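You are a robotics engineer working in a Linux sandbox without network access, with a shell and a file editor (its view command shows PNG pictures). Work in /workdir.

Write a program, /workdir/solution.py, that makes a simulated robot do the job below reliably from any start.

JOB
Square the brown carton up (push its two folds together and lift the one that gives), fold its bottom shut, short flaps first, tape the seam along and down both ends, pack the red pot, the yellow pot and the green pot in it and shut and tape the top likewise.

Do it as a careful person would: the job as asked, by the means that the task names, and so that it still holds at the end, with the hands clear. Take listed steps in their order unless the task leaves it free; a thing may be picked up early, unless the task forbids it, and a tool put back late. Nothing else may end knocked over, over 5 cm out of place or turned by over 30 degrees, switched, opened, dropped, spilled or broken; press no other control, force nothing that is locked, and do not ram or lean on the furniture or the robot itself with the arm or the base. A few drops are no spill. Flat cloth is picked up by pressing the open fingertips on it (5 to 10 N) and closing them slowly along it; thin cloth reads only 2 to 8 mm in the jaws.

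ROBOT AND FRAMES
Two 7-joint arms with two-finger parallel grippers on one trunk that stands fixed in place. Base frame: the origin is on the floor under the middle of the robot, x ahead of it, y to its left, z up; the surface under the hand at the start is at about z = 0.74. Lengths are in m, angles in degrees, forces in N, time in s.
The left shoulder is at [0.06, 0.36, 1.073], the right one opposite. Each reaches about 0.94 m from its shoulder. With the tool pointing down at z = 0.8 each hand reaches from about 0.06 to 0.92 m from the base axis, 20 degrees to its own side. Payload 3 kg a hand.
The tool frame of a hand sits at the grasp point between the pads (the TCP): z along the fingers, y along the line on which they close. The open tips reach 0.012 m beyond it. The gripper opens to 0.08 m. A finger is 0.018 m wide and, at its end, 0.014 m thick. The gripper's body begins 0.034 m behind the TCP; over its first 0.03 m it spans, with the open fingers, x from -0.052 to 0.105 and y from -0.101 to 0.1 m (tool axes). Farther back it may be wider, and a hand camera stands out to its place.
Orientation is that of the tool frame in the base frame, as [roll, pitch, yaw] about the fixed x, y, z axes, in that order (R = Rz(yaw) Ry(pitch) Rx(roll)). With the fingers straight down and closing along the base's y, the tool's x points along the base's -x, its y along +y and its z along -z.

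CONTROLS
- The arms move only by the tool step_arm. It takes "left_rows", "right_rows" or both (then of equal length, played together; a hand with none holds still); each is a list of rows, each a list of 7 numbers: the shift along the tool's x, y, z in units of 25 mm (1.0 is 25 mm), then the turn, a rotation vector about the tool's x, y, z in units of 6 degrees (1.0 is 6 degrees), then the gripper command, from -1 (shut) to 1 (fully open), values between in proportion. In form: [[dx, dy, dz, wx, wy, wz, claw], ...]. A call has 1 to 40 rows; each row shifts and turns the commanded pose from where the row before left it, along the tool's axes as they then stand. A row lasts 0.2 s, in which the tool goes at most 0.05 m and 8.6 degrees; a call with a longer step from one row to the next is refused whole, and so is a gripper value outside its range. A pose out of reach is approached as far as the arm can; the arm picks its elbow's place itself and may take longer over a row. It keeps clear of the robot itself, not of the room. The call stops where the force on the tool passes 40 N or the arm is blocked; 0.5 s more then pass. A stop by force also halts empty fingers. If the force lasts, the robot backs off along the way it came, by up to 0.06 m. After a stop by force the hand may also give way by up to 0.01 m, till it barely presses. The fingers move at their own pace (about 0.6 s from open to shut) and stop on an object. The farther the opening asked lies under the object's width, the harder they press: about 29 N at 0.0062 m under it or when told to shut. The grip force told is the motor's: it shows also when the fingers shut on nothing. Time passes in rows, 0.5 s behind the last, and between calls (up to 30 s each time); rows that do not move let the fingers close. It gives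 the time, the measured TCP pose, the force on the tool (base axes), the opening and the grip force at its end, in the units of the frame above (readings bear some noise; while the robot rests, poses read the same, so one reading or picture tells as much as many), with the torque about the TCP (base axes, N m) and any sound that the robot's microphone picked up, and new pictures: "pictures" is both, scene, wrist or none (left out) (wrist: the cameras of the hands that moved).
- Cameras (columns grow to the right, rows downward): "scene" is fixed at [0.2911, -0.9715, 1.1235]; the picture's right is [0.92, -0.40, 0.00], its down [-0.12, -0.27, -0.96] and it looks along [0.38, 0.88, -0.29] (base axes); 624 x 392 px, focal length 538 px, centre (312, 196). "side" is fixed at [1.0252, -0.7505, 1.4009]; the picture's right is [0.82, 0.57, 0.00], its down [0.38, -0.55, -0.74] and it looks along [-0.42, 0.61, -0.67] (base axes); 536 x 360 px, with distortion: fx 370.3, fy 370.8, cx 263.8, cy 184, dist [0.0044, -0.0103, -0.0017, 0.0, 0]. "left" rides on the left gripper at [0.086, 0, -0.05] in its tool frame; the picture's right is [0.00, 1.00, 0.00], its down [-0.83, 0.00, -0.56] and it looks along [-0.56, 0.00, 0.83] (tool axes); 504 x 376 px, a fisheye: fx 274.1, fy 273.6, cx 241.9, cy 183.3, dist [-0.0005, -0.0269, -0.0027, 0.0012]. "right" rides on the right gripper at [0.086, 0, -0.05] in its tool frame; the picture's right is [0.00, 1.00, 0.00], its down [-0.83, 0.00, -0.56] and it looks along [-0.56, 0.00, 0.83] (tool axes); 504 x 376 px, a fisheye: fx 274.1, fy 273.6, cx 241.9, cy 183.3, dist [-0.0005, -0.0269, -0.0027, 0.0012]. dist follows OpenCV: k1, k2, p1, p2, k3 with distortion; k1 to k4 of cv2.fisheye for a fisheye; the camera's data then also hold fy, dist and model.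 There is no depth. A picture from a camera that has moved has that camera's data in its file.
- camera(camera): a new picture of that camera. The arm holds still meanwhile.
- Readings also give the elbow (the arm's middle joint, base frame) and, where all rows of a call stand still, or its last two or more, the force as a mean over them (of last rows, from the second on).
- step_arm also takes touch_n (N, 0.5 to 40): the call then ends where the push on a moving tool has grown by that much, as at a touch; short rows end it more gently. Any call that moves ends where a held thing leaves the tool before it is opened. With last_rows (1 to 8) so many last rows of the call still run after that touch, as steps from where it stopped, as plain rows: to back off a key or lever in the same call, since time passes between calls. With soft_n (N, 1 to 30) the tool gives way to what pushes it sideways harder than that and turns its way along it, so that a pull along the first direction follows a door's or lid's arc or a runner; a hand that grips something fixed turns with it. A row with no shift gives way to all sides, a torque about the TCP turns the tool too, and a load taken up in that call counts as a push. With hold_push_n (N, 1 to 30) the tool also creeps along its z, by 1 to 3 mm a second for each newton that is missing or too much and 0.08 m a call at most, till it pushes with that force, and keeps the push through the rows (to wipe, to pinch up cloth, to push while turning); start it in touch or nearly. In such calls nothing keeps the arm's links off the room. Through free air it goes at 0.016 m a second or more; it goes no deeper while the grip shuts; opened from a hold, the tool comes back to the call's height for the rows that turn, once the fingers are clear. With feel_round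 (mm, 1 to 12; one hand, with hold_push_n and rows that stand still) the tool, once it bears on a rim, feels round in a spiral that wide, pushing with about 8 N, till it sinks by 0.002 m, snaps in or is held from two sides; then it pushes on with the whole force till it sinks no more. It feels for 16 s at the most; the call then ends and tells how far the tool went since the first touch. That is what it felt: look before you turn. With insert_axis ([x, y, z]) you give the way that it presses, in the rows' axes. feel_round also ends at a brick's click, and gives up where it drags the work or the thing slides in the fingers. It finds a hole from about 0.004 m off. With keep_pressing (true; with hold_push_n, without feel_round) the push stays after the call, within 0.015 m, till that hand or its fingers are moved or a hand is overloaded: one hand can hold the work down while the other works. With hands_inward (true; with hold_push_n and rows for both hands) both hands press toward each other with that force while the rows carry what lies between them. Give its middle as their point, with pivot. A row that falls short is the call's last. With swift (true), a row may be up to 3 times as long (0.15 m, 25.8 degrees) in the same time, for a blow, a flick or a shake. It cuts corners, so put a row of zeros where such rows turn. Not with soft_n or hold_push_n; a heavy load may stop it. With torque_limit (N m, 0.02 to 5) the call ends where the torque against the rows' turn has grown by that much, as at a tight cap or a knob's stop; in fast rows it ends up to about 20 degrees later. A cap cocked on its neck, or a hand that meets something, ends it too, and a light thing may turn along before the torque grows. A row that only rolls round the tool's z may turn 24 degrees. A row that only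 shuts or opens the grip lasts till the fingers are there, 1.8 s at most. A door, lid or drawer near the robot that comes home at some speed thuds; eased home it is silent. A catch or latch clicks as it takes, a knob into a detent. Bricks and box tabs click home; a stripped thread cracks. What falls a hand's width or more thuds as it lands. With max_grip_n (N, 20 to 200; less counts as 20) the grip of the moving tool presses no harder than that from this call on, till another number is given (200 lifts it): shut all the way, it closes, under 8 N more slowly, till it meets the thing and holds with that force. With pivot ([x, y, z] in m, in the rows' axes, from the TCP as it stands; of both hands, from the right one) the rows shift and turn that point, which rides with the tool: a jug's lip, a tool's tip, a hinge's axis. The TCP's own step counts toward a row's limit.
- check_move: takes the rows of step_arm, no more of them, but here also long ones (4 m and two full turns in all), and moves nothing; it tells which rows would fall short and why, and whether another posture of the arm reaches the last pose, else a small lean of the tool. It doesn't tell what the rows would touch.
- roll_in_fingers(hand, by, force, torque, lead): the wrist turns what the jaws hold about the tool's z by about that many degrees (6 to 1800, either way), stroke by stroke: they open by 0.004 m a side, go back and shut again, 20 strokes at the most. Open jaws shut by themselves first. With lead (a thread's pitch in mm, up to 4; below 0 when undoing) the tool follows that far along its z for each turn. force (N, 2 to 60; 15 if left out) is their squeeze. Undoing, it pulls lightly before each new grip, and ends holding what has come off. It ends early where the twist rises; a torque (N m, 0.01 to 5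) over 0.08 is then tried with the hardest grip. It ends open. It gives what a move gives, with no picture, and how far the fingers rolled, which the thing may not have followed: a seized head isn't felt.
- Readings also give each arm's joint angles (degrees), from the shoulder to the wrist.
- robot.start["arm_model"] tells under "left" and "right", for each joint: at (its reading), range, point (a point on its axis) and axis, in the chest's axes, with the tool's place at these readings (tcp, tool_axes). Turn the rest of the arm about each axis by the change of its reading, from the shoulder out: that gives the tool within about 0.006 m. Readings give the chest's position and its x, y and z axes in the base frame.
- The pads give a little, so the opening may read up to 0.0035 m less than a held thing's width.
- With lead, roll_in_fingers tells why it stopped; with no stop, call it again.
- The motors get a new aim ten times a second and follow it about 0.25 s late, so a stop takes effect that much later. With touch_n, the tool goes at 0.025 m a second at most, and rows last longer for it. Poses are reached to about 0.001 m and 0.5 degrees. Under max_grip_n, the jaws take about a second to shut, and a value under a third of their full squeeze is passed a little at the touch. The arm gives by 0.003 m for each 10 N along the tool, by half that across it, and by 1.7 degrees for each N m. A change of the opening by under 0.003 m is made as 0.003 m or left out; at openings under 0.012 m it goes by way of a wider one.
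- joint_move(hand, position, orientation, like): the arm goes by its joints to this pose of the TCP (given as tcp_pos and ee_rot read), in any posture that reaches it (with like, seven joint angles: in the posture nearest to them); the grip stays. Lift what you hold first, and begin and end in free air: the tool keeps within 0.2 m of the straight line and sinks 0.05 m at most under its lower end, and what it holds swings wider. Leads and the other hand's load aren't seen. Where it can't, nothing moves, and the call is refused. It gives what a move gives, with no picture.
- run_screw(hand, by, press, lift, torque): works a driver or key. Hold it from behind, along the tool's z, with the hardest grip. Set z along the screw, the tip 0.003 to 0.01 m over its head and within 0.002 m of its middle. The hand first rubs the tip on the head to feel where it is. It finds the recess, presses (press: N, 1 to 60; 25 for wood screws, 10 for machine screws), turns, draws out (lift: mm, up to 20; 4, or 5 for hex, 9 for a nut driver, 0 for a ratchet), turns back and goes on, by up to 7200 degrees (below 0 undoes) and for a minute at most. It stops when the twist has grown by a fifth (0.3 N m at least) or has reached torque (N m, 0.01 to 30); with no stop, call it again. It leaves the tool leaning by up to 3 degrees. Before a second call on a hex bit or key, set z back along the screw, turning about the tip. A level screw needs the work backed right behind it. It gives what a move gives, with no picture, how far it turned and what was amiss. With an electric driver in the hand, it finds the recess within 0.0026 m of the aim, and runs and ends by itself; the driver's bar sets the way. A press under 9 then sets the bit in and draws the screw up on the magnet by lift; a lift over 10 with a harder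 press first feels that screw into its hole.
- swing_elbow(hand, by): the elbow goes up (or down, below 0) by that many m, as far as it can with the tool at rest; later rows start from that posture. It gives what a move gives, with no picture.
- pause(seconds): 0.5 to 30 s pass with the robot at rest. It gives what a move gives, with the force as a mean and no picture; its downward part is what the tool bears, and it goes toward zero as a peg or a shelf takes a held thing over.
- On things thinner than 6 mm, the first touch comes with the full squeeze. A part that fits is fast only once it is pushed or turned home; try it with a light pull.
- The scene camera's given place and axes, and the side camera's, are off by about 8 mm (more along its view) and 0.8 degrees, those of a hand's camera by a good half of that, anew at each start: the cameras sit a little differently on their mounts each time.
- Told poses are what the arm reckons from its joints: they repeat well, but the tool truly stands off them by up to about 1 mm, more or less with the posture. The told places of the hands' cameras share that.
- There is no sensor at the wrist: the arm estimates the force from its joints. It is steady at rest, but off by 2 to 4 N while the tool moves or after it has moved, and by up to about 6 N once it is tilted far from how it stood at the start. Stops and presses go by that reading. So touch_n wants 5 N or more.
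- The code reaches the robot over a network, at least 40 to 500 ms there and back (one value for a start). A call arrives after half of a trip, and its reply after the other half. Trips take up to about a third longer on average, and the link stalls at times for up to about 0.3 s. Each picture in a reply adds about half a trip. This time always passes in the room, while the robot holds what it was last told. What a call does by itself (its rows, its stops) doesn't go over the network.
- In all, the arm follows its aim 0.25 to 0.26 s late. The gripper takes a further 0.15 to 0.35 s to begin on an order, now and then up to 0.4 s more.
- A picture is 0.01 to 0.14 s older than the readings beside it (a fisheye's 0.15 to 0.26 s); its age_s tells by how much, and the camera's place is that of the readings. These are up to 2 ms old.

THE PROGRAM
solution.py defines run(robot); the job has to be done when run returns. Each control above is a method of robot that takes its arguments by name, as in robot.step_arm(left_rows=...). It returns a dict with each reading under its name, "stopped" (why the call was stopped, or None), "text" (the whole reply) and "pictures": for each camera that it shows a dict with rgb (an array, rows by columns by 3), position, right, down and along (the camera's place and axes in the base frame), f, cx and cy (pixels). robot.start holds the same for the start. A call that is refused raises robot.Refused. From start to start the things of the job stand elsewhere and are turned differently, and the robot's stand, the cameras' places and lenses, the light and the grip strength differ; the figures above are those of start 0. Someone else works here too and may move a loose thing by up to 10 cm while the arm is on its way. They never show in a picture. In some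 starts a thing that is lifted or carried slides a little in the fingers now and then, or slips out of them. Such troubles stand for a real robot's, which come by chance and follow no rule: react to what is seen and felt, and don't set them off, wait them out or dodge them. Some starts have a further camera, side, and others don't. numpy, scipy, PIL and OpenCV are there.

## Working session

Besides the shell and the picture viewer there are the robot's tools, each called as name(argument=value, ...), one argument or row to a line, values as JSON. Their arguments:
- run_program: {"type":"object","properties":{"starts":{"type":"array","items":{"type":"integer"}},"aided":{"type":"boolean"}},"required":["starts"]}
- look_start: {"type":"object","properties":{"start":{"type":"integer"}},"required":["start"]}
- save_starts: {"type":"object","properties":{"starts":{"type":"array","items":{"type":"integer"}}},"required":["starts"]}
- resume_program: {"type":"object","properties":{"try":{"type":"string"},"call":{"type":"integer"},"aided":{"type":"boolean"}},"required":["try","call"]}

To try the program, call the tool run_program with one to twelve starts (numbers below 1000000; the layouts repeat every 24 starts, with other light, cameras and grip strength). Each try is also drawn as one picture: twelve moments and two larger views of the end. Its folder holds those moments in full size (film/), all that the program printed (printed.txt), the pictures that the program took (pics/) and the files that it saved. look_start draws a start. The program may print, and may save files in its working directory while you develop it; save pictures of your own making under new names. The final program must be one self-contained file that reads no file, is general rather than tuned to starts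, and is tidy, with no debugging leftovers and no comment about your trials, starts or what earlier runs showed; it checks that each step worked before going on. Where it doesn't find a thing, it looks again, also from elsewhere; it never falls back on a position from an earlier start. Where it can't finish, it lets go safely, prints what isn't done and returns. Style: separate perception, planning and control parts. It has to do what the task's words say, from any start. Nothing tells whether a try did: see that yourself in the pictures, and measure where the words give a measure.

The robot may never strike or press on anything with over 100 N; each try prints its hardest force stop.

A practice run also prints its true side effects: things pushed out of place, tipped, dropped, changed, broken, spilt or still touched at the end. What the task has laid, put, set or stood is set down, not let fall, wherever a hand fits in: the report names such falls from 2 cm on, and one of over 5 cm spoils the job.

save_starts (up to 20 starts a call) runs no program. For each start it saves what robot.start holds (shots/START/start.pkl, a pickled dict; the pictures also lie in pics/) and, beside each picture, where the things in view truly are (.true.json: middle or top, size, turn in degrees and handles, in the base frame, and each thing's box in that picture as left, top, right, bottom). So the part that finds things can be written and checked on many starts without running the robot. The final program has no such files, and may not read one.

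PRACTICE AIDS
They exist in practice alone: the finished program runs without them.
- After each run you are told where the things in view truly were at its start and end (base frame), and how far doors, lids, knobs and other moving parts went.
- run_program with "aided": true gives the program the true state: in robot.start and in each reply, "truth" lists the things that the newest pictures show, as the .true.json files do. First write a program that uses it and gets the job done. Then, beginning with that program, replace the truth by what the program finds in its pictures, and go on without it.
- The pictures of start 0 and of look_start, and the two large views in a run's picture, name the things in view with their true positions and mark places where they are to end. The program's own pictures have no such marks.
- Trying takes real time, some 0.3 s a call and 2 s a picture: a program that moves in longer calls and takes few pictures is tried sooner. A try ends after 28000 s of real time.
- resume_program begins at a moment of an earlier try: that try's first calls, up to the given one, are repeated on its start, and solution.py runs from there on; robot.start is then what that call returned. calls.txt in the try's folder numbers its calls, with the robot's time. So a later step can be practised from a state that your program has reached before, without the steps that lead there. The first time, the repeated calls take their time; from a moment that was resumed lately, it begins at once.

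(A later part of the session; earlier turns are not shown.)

View /workdir/v/all_scene_0.png

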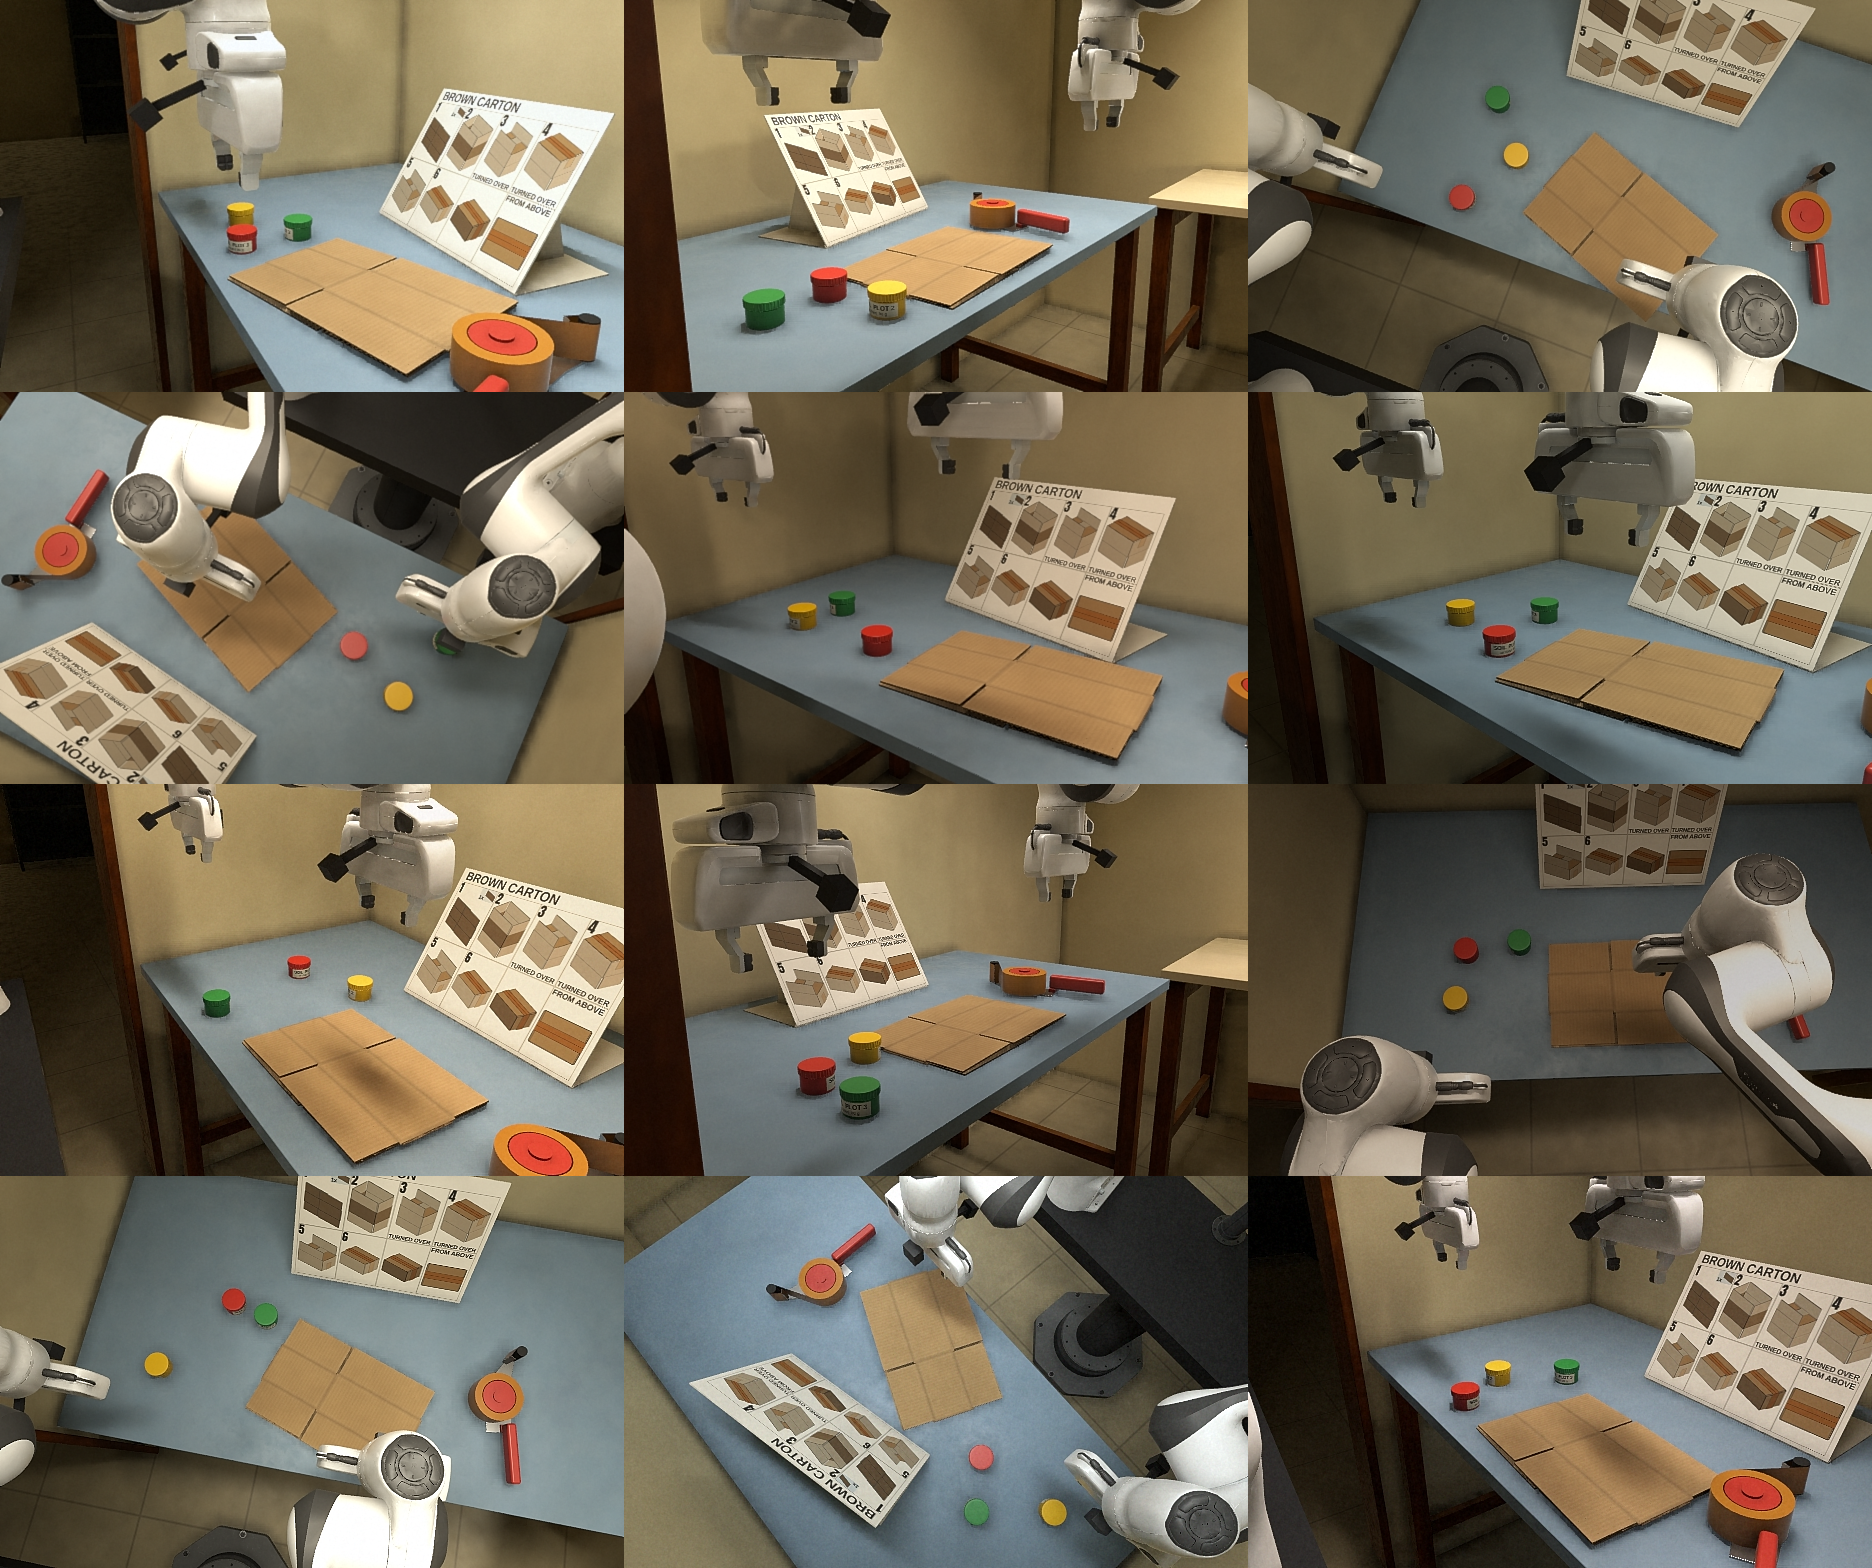

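View /workdir/v/all_right_0.png

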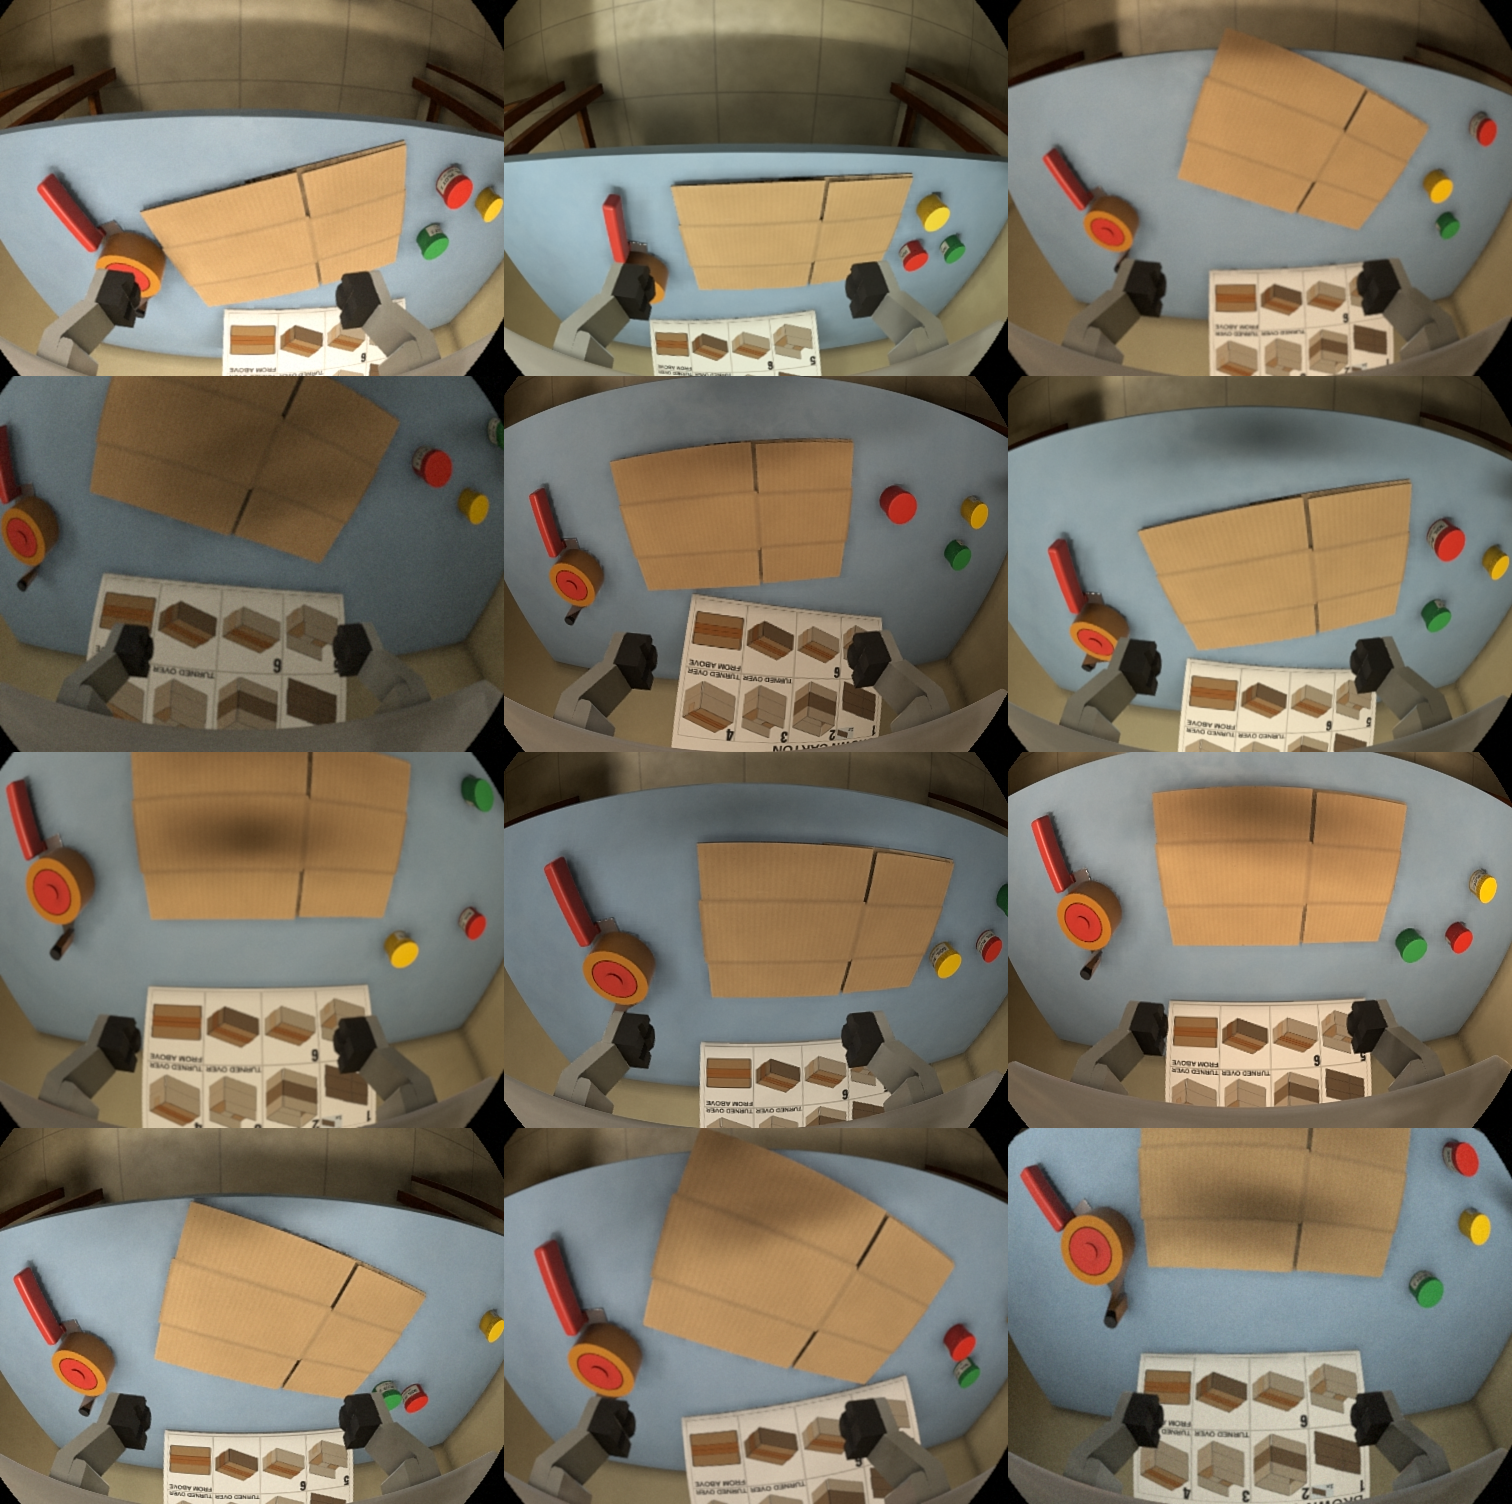

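```bash
cd /workdir; mkdir -p dev; cat > dev/base.py <<'E'
import numpy as np, math, json, time
from scipy.spatial.transform import Rotation as Rot
import cv2

def V(*a): return np.array(a, float)
def unit(v):
    v = np.asarray(v, float); return v / np.linalg.norm(v)
def rot(axis, deg): return Rot.from_rotvec(unit(axis) * math.radians(deg)).as_matrix()
X, Y, Z = np.eye(3)
def frame(z, y=None, x=None):
    z = unit(z)
    if y is not None:
        y = unit(np.asarray(y, float) - z * np.dot(y, z)); x = np.cross(y, z)
    else:
        x = unit(np.asarray(x, float) - z * np.dot(x, z)); y = np.cross(z, x)
    return np.column_stack([x, y, z])
DOWN = frame(-Z, y=Y)
np.set_printoptions(precision=4, suppress=True, linewidth=200)

class Bot:
    def __init__(s, robot):
        s.r = robot; s.last = robot.start; s.truth = {}
        s.note(robot.start)
        s.grip = {h: min(1, max(-1, s.last[h + '_opening'] / 0.04 - 1)) if s.last[h+'_finger_force'] < 5 else -1 for h in ('left', 'right')}
    def note(s, rep):
        s.last = {**s.last, **rep}
        for t in rep.get('truth') or []: s.truth[t['name']] = t
        return rep
    def pos(s, h): return V(*s.last[h + '_tcp_pos'])
    def R(s, h): return Rot.from_euler('xyz', s.last[h + '_ee_rot'], degrees=True).as_matrix()
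    def force(s, h): return V(*s.last[h + '_wrist_force'])
    def q(s, h): return V(*s.last[h + '_joint angles'])
    def rows(s, h, poses):
        p, R = s.pos(h), s.R(h); out = []
        for p1, R1, g in poses:
            d = R.T @ (p1 - p) / 0.025
            w = Rot.from_matrix(R.T @ R1).as_rotvec(degrees=True) / 6
            out.append([*map(float, d), *map(float, w), float(g)])
            p, R = p1, R1
        return out
    def path(s, ways, v=0.04, w=8.0):
        """ways: {hand: [(p,R,opening or None),...]} equal length"""
        cur = {h: (s.pos(h), s.R(h)) for h in ways}; out = {h: [] for h in ways}
        for i in range(len(next(iter(ways.values())))):
            n = 1; seg = {}
            for h in ways:
                wp = ways[h][i]
                p1 = cur[h][0] if wp[0] is None else np.asarray(wp[0], float)
                R1 = cur[h][1] if wp[1] is None else wp[1]
                if len(wp) > 2 and wp[2] is not None: s.grip[h] = wp[2] / 0.04 - 1
                rv = Rot.from_matrix(cur[h][1].T @ R1).as_rotvec()
                n = max(n, math.ceil(np.linalg.norm(p1 - cur[h][0]) / v - 1e-6), math.ceil(math.degrees(np.linalg.norm(rv)) / w - 1e-6))
                seg[h] = (p1, R1, rv)
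            for h in ways:
                p1, R1, rv = seg[h]
                for k in range(1, n + 1):
                    out[h].append((cur[h][0] + (p1 - cur[h][0]) * k / n, cur[h][1] @ Rot.from_rotvec(rv * k / n).as_matrix(), s.grip[h]))
                cur[h] = (p1, R1)
        return out
    def play(s, poses, hold=0, **kw):
        for h in poses: poses[h] = poses[h] + [poses[h][-1]] * hold
        n = len(next(iter(poses.values()))); pics = kw.pop('pictures', None)
        for i in range(0, n, 40):
            a = {h + '_rows': s.rows(h, poses[h][i:i + 40]) for h in poses}
            if pics and i + 40 >= n: a['pictures'] = pics
            rep = s.note(s.r.step_arm(**a, **kw))
            if rep['stopped']:
                print('   STOP:', rep['stopped']); break
        for h in poses:
            e = s.pos(h) - poses[h][-1][0]
            ea = np.linalg.norm(Rot.from_matrix(s.R(h).T @ poses[h][-1][1]).as_rotvec(degrees=True))
            print(f't={s.last["clock"]:.1f} {h[0]} at {s.pos(h)} err {e*1000} {ea:.1f}deg F {s.force(h)} open {s.last[h+"_opening"]} q {s.q(h)}')
        return rep
    def go(s, h, *wps, v=0.04, w=8.0, **kw):
        return s.play(s.path({h: list(wps)}, v, w), **kw)
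    def go2(s, L, R, v=0.04, w=8.0, **kw):
        return s.play(s.path({'left': L, 'right': R}, v, w), **kw)
    def cam(s, c): return s.note(s.r.camera(camera=c))['pictures'][c]
    def lookat(s, h, target, eye, down):
        """put the hand camera at eye looking at target, picture-down about 'down'"""
        a = unit(np.asarray(target) - eye); d = unit(down - a * np.dot(down, a)); r = np.cross(d, a)
        Ct = np.column_stack([V(0, 1, 0), V(-0.8268, 0, -0.5624), V(-0.5624, 0, 0.8268)])
        R = np.column_stack([r, d, a]) @ Ct.T
        R = Rot.from_matrix(R).as_matrix()
        return eye - R @ V(0.086, 0, -0.05), R
E
cat > dev/e1.py <<'E'
def run(robot):
    import os
    print(os.getcwd(), os.listdir('.'), [m for m in dir(robot) if not m.startswith('_')])
    b = Bot(robot)
    for t in b.truth.values(): print(t)
    g = b.truth['red tape gun']; c = V(*g['centre']); u = rot(Z, g['yaw']) @ X; n = np.cross(Z, u)
    for tgt, eye in [(c, c + V(-0.01, 0, 0.22)), (c + 0.08*u, c + 0.07*u + V(0, 0, 0.16)), (c - 0.03*u, c - 0.04*u + V(0, 0, 0.16))]:
        p, R = b.lookat('right', tgt, eye, X)
        rep = b.go('right', (p, R), pictures='wrist')
    print(rep['text']); print(rep.keys())
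    for tgt, eye in [(c+0.05*u, c + 0.05*u + 0.12*n + V(0, 0, 0.15)), (c + 0.05*u, c + 0.05*u - 0.12*n + V(0, 0, 0.15))]:
        p, R = b.lookat('right', tgt, eye, X)
        rep = b.go('right', (p, R), pictures='wrist')
    p, R = b.lookat('right', V(0.92, -0.2, 0.87), V(0.72, -0.25, 1.05), -Z)
    b.go('right', (V(0.6,-0.3,1.0), DOWN))
    b.go('right', (V(0.75,-0.2,1.02), rot(Y,-30)@DOWN), pictures='both')
E
cat dev/base.py dev/e1.py > solution.py
```

```text
(no output)
```

run_program(
  starts=[7],
  aided=true,
)

```text
start 7: the program ran to its end; ended at 11 s after 7 calls; force stops 0; side effects: none; picture: runs/003_start7/film.png
truly, at the start (base frame, m): brown carton middle [0.72, -0.145, 0.742], turned -90.0 degrees; red pot middle [0.743, 0.135, 0.76], turned -24.0 degrees; brown carton inside top [0.675, -0.145, 0.818], turned -90.0 degrees; yellow pot middle [0.77, 0.009, 0.76], turned -3.0 degrees; green pot middle [0.639, 0.145, 0.76], turned -177.0 degrees; brown carton back bottom flap middle [0.631, -0.295, 0.751], turned to 0.0 degrees (shut 90.0, open 0.0); brown carton right bottom flap middle [0.635, -0.33, 0.744], turned to -0.0 degrees (shut 90.0, open 0.0); brown carton back wall middle [0.72, -0.295, 0.751], turned to 178.0 degrees (shut 90.0, open 0.0); brown carton right wall middle [0.72, -0.33, 0.744], turned to 2.0 degrees (shut 90.0, open 0.0); brown carton right top flap middle [0.805, -0.33, 0.744], turned to -0.0 degrees (shut 90.0, open 0.0); brown carton front bottom flap middle [0.631, -0.145, 0.742], turned to 0.0 degrees (shut 90.0, open 0.0); brown carton back top flap middle [0.809, -0.295, 0.751], turned to 0.0 degrees (shut 90.0, open 0.0); brown carton left bottom flap middle [0.635, -0.11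, 0.748], turned to 0.0 degrees (shut 90.0, open 0.0); red tape gun middle [0.739, -0.556, 0.769], turned 10.0 degrees; brown carton left wall middle [0.72, -0.11, 0.748], turned to 2.0 degrees (shut 90.0, open 0.0); brown carton front top flap middle [0.809, -0.145, 0.742], turned to 0.0 degrees (shut 90.0, open 0.0)
truly, at the end (base frame, m): brown carton middle [0.72, -0.145, 0.742], turned -90.0 degrees; red pot middle [0.743, 0.135, 0.76], turned -24.0 degrees; brown carton inside top [0.675, -0.145, 0.818], turned -90.0 degrees; yellow pot middle [0.77, 0.009, 0.76], turned -3.0 degrees; green pot middle [0.639, 0.145, 0.76], turned -177.0 degrees; brown carton left wall middle [0.72, -0.11, 0.748], turned to 2.0 degrees (shut 90.0, open 0.0); brown carton back wall middle [0.72, -0.295, 0.751], turned to 178.0 degrees (shut 90.0, open 0.0); brown carton front top flap middle [0.809, -0.145, 0.742], turned to 0.0 degrees (shut 90.0, open 0.0); brown carton left top flap middle [0.805, -0.11, 0.748], turned to 0.0 degrees (shut 90.0, open 0.0); brown carton back top flap middle [0.809, -0.295, 0.751], turned to 0.0 degrees (shut 90.0, open 0.0); brown carton right wall middle [0.72, -0.33, 0.744], turned to 2.0 degrees (shut 90.0, open 0.0); brown carton front bottom flap middle [0.631, -0.145, 0.742], turned to 0.0 degrees (shut 90.0, open 0.0); brown carton left bottom flap middle [0.635, -0.11, 0.748], turned to 0.0 degrees (shut 90.0, open 0.0); brown carton back bottom flap middle [0.631, -0.295, 0.751], turned to 0.0 degrees (shut 90.0, open 0.0); brown carton right top flap middle [0.805, -0.33, 0.744], turned to -0.0 degrees (shut 90.0, open 0.0); brown carton right bottom flap middle [0.635, -0.33, 0.744], turned to -0.0 degrees (shut 90.0, open 0.0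)
truly, parts that move: brown carton back bottom flap turns from 90 (shut) to 0 (open) degrees: 0 at the start, 0 to 0 on the way, 0 at the end; brown carton right bottom flap turns from 90 (shut) to 0 (open) degrees: -0 at the start, -0 to -0 on the way, -0 at the end; brown carton back wall turns from 90 (shut) to 0 (open) degrees: 178 at the start, 178 to 178 on the way, 178 at the end; brown carton right wall turns from 90 (shut) to 0 (open) degrees: 2 at the start, 2 to 2 on the way, 2 at the end; brown carton right top flap turns from 90 (shut) to 0 (open) degrees: -0 at the start, -0 to -0 on the way, -0 at the end; brown carton front bottom flap turns from 90 (shut) to 0 (open) degrees: 0 at the start, 0 to 0 on the way, 0 at the end; brown carton back top flap turns from 90 (shut) to 0 (open) degrees: 0 at the start, 0 to 0 on the way, 0 at the end; brown carton left bottom flap turns from 90 (shut) to 0 (open) degrees: 0 at the start, 0 to 0 on the way, 0 at the end
 'now': 0.0, 'shut_open': [90.0, 0.0]}
t=2.5 r at [ 0.7469 -0.5222  0.9178] err [-29.1164  33.8     16.4668] 5.3deg F [1.1 0.8 0.4] open 0.0802 q [ -9.9  70.2  -6.4  26.4   0.2 109.2 -13.3]
t=3.4 r at [ 0.7469 -0.5218  0.9169] err [-109.4535   21.1015   74.796 ] 4.4deg F [1.3 0.9 1.2] open 0.0802 q [ -9.8  70.2  -6.4  26.4   0.2 109.1 -13.2]
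t=4.2 r at [ 0.7454 -0.5259  0.9091] err [-2.6246 36.1028 66.996 ] 3.9deg F [1.2 0.9 1.3] open 0.0802 q [-10.1  70.8  -6.4  26.7   0.1 108.8 -13.5]
clock: 4.2
left_tcp_pos: [0.6048, 0.2782, 0.9883]
left_ee_rot: [-180.0, 0.0, -180.0]
left_wrist_force: [-0.3, 1.4, -0.6]
left_wrist_torque: [-0.24, -0.07, 0.07]
left_opening: 0.0802
left_finger_force: 0.0
left_joint angles: [4.2, 6.1, 4.4, 123.9, -0.6, 50.1, 8.9]
left_elbow: [0.1738, 0.3451, 1.3791]
right_tcp_pos: [0.7454, -0.5259, 0.9091]
right_ee_rot: [179.9, -26.8, 179.9]
right_wrist_force: [1.2, 0.9, 1.3]
right_wrist_torque: [0.04, 0.0, 0.03]
right_opening: 0.0802
right_finger_force: 0.1
right_joint angles: [-10.1, 70.8, -6.4, 26.7, 0.1, 108.8, -13.5]
right_elbow: [0.3791, -0.4262, 1.0999]
right hand out of reach, approached as far as the arm can: row 1 (row 1: the arm is stretched; short by 0.019 m and 1.0 degrees)
right joints allow a turn about the tool's z of: [130.0, -200.0]
chest position: [0.0002, -0.0003, 1.0729]
chest axes: [[1.0, 0.0, -0.0001], [0.0, 1.0, 0.0001], [0.0001, -0.0001, 1.0]]
dict_keys(['stopped', 'text', 'clock', 'left_tcp_pos', 'left_ee_rot', 'left_wrist_force', 'left_wrist_torque', 'left_opening', 'left_finger_force', 'left_joint angles', 'left_elbow', 'right_tcp_pos', 'right_ee_rot', 'right_wrist_force', 'right_wrist_torque', 'right_opening', 'right_finger_force', 'right_joint angles', 'right_elbow', 'right hand out of reach, approached as far as the arm can', "right joints allow a turn about the tool's z of", 'chest position', 'chest axes', 'truth', 'pictures'])
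t=5.1 r at [ 0.7471 -0.5235  0.9065] err [-72.7677 -42.0544  53.8898] 36.9deg F [0.8 0.1 1. ] open 0.0802 q [ -8.8  69.3  -8.4  30.    0.7 106.8 -13. ]
t=6.0 r at [ 0.7466 -0.524   0.906 ] err [-95.48    83.418   60.7156] 41.8deg F [-0.2  0.   0. ] open 0.0802 q [ -8.9  69.3  -8.   30.    0.3 106.8 -13. ]
t=9.4 r at [ 0.5999 -0.3017  1.001 ] err [-0.1 -1.7  1. ] 0.2deg F [ 0.8 -0.9  0.7] open 0.0802 q [  8.    3.8  -1.9 124.8   0.4  51.4   5.7]
t=11.0 r at [ 0.7489 -0.1994  1.0203] err [-1.1  0.6  0.3] 0.5deg F [ 0.7 -0.9  1.4] open 0.0802 q [ 16.5  19.7  -3.5 109.9 -14.3  22.3  25.6]
```

```bash
cd /workdir; ls -R runs/003_start7; head -c 900 runs/003_start7/printed.txt; cat runs/003_start7/calls.txt | cut -c1-200; cat > tools/mont.py <<'E'
import sys
from PIL import Image, ImageDraw
out=sys.argv[1]; cols=int(sys.argv[2]); sc=float(sys.argv[3]); fs=sys.argv[4:]
ims=[Image.open(f).convert('RGB') for f in fs]
ims=[im.resize((int(im.width*sc),int(im.height*sc)),Image.LANCZOS) for im in ims]
w=max(i.width for i in ims); h=max(i.height for i in ims)
M=Image.new('RGB',(w*cols,h*((len(ims)+cols-1)//cols)))
for k,(im,f) in enumerate(zip(ims,fs)):
    M.paste(im,((k%cols)*w,(k//cols)*h)); ImageDraw.Draw(M).text(((k%cols)*w+3,(k//cols)*h+3),f.split('/')[-1],fill=(255,255,0))
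M.save(out)
E
```

```text
runs/003_start7:
calls.txt
film
film.png
pics
printed.txt
solution.py

runs/003_start7/film:
00_0s.png
01_0s.png
02_5s.png
03_5s.png
04_5s.png
05_5s.png
06_11s.png
07_11s.png
08_11s.png
09_11s.png
10_11s.png
11_11s.png

runs/003_start7/pics:
000_left.json
000_left.png
000_right.json
000_right.png
000_scene.json
000_scene.png
000_side.json
000_side.png
001_right.json
001_right.png
002_right.json
002_right.png
003_right.json
003_right.png
004_right.json
004_right.png
006_right.json
006_right.png
008_right.json
008_right.png
008_scene.json
008_scene.png
/workdir/runs/003_start7 ['.link', 'solution.py', 'printed.txt', 'pics'] ['Refused', 'start']
{'name': 'brown carton', 'centre': [0.72, -0.145, 0.742], 'size': [0.22, 0.101, 0.004], 'yaw': -90.0, 'tilt': 0, 'foot_top_z': [0.74, 0.743]}
{'name': 'red pot', 'centre': [0.743, 0.135, 0.76], 'size': [0.055, 0.055, 0.04], 'yaw': -24.0, 'tilt': 0, 'foot_top_z': [0.74, 0.78]}
{'name': 'brown carton inside', 'top': [0.675, -0.145, 0.818], 'size': [0.208, 0.138], 'yaw': -90.0}
{'name': 'yellow pot', 'centre': [0.77, 0.009, 0.76], 'size': [0.055, 0.055, 0.04], 'yaw': -3.0, 'tilt': 0, 'foot_top_z': [0.74, 0.78]}
{'name': 'green pot', 'centre': [0.639, 0.145, 0.76], 'size': [0.055, 0.055, 0.04], 'yaw': -177.0, 'tilt': 0, 'foot_top_z': [0.74, 0.78]}
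{'name': 'brown carton back bottom flap', 'centre': [0.631, -0.295, 0.751], 'handles': [[0.601, -0.331, 0.751]], 'moves': 'turns', 'axis': [0.0, -1.0, 0.01 2.5 s step_arm
2 3.4 s step_arm
3 4.2 s step_arm
4 5.1 s step_arm
5 6.0 s step_arm
6 9.4 s step_arm
7 11.0 s step_arm
```

View /workdir/runs/003_start7/film.png

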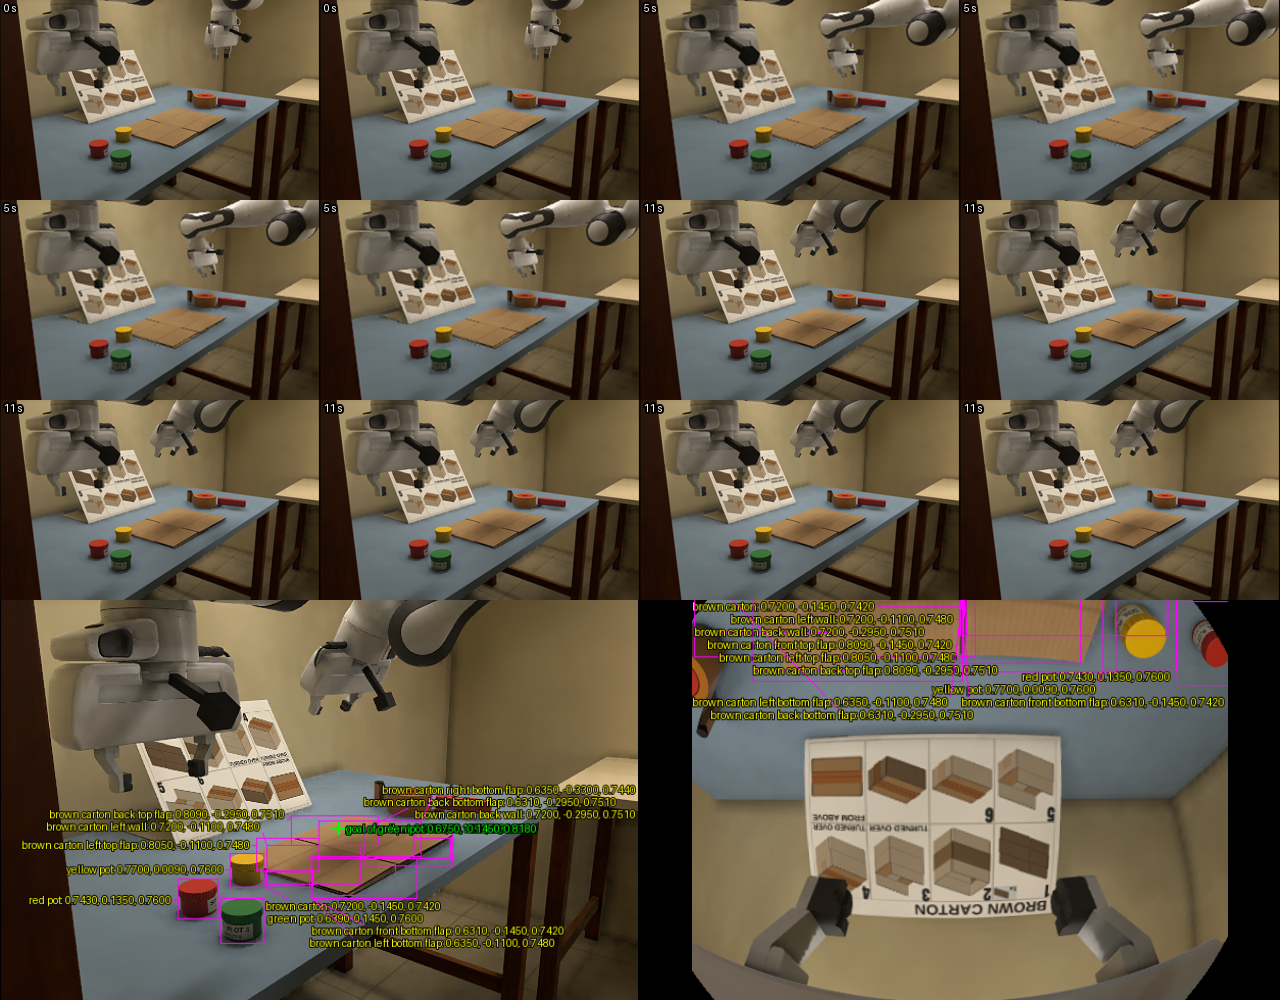

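```bash
cd /workdir; python3 - <<'E'
from PIL import Image
a=Image.open('runs/003_start7/pics/008_right.png').rotate(180).crop((120,40,420,270)).resize((1050,805),Image.LANCZOS)
b=Image.open('shots/5/pics/000_scene.png').crop((370,70,624,290)).resize((930,805),Image.LANCZOS)
M=Image.new('RGB',(1980,805)); M.paste(a,(0,0)); M.paste(b,(1050,0)); M.save('v/a.png')
E
python3 tools/mont.py v/b.png 2 1.5 runs/003_start7/pics/00[1346]_right.png
```

```text
(no output)
```

View /workdir/v/a.png

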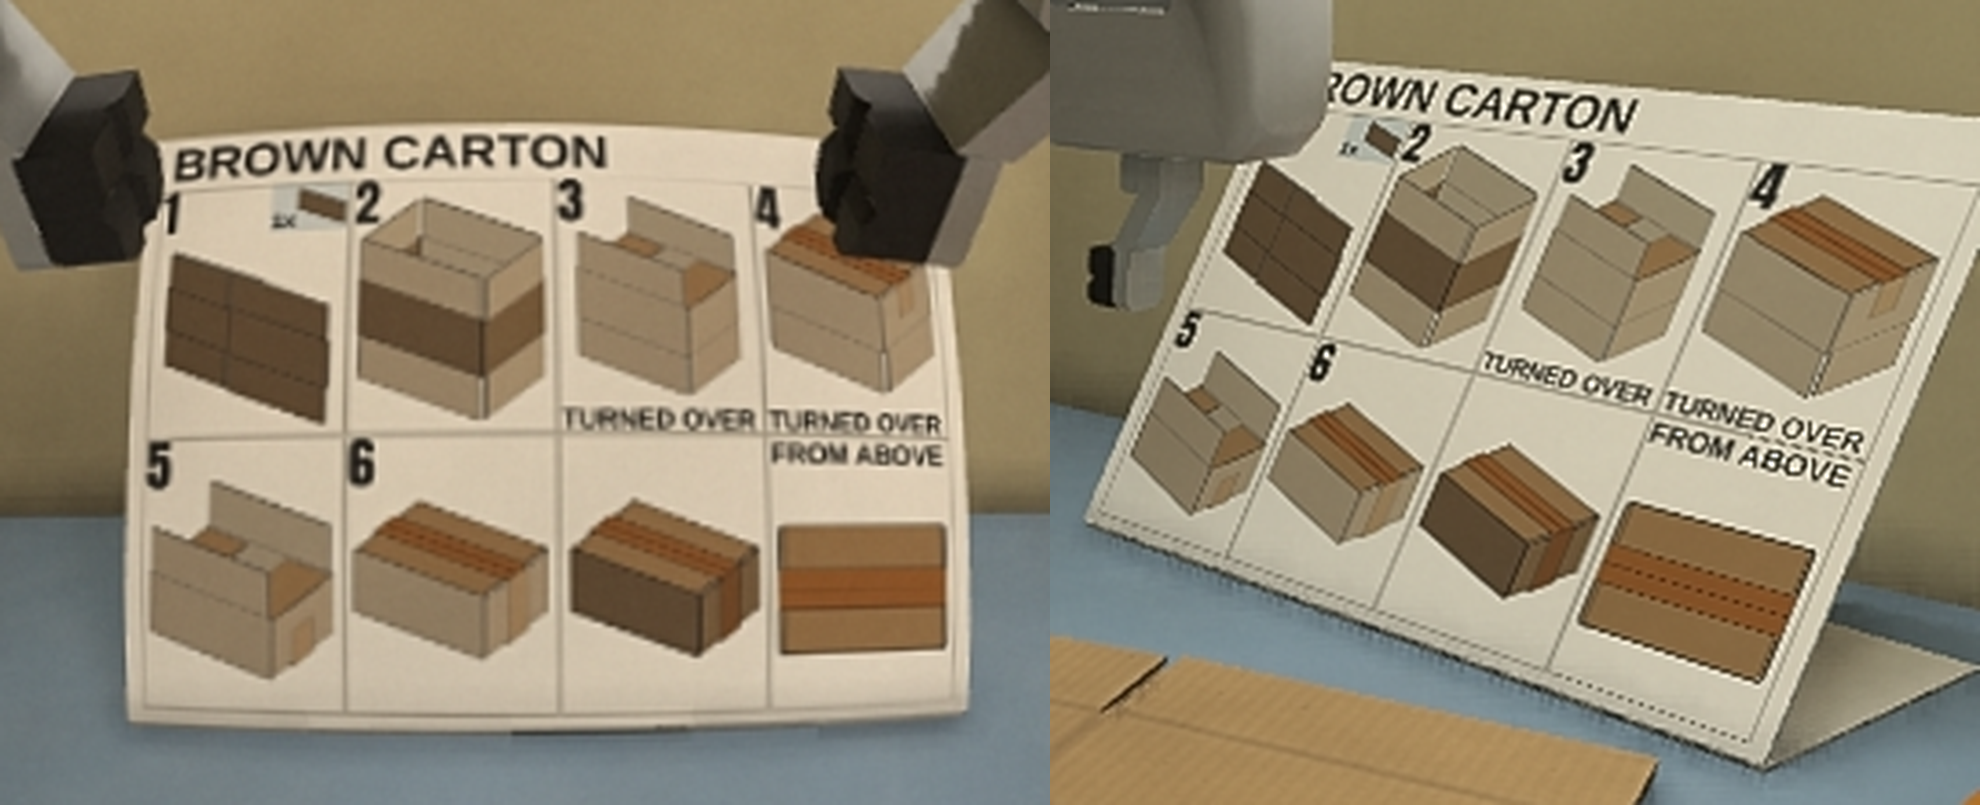

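View /workdir/v/b.png

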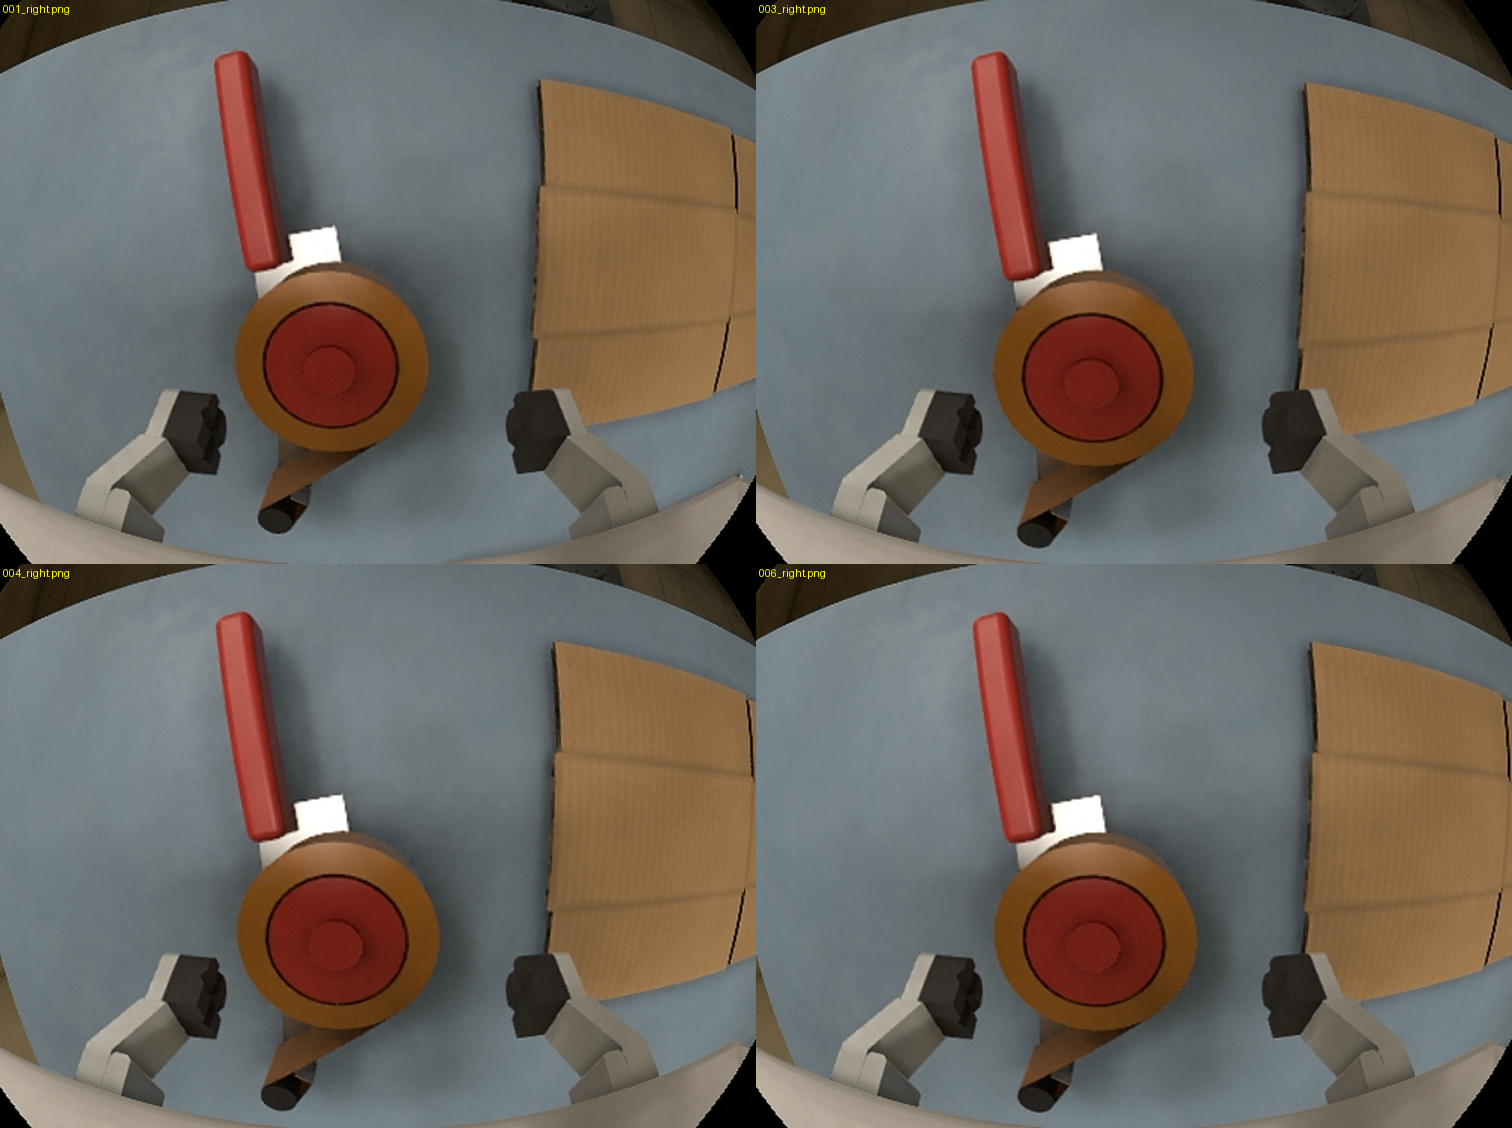

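```bash
cd /workdir; cat > dev/kin.py <<'E'
class Arm:
    def __init__(s, start, h):
        m = start['arm_model'][h]
        C = np.array(start['chest axes'], float).T; c = V(*start['chest position'])
        s.at = np.array(m['at']); s.lo, s.hi = np.array(m['range'], float).T
        s.pt = np.array(m['point']) @ C.T + c
        s.ax = np.array([unit(a) for a in m['axis']]) @ C.T
        s.tcp = C @ V(*m['tcp']) + c
        s.Rt = Rot.from_matrix(C @ np.array(m['tool_axes']).T).as_matrix()
        s.K = [np.array([[0, -a[2], a[1]], [a[2], 0, -a[0]], [-a[1], a[0], 0]]) for a in s.ax]
        s.K2 = [k @ k for k in s.K]
    def chain(s, q):
        R = np.eye(3); t = np.zeros(3); pts = np.empty((7, 3)); axs = np.empty((7, 3))
        for i, a in enumerate(np.radians(q - s.at)):
            pts[i] = R @ s.pt[i] + t; axs[i] = R @ s.ax[i]
            R = R @ (np.eye(3) + math.sin(a) * s.K[i] + (1 - math.cos(a)) * s.K2[i])
            t = pts[i] - R @ s.pt[i]
        return R @ s.tcp + t, R @ s.Rt, pts, axs
    def fk(s, q): return s.chain(q)[:2]
    def ik(s, p, R, q0, iters=60, centre=0.0):
        q = np.array(q0, float); mid = (s.lo + s.hi) / 2; half = (s.hi - s.lo) / 2
        for it in range(iters):
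            pp, RR, pts, axs = s.chain(q)
            e = np.r_[p - pp, 0.3 * Rot.from_matrix(R @ RR.T).as_rotvec()]
            J = np.vstack([np.cross(axs, pp - pts).T, 0.3 * axs.T])
            Ji = J.T @ np.linalg.inv(J @ J.T + 1e-4 * np.eye(6))
            dq = Ji @ e
            if centre and it < iters - 8:
                dq += (np.eye(7) - Ji @ J) @ (-centre * ((q - mid) / half) ** 5)
            elif np.linalg.norm(e) < 1e-4: break
            q = np.clip(q + np.degrees(dq * min(1, 0.3 / (np.abs(dq).max() + 1e-9))), s.lo, s.hi)
        pp, RR = s.fk(q)
        return q, np.linalg.norm(np.r_[p - pp, 0.3 * Rot.from_matrix(R @ RR.T).as_rotvec()])
    def margin(s, q): return np.minimum(q - s.lo, s.hi - q).min()
E
cat > dev/e2.py <<'E'
def run(robot):
    b = Bot(robot)
    g = b.truth['red tape gun']; c = V(*g['centre']); u = rot(Z, g['yaw']) @ X; n = np.cross(Z, u)
    hp = V(*g['handles'][0])
    R = frame(-Z, y=n)
    b.go('right', (hp + 0.03*u + 0.1*Z, R), pictures='wrist')
    gp = hp + 0.03*u
    b.go('right', (gp, R), hold=2)
    print(robot.pause(seconds=1)['text'])
    b.go('right', (None, None, 0.0), hold=5, pictures='wrist')
    print(b.last['right_finger_force'])
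    b.go('right', (gp + 0.08*Z, R), v=0.015, hold=5, pictures='wrist')
    print(robot.pause(seconds=1)['text'])
    print(b.truth['red tape gun'])
    b.go('right', (V(0.5,-0.2,0.9), rot(Z,90)@DOWN), hold=3, pictures='both')
    print(b.truth['red tape gun'])
    tip = b.pos('right') - b.R('right')[:,0]*0.19
    for eye, down in [(tip + V(0,0.02,0.14), X), (tip + V(0,0.1,0.1), X), (tip + V(-0.1,0.03,0.08), X), (tip + V(0.08,0.03,0.12), X)]:
        p, Rr = b.lookat('left', tip, eye, down)
        b.go('left', (p, Rr), hold=2, pictures='wrist')
E
cat dev/base.py dev/kin.py dev/e2.py > solution.py
```

```text
(no output)
```

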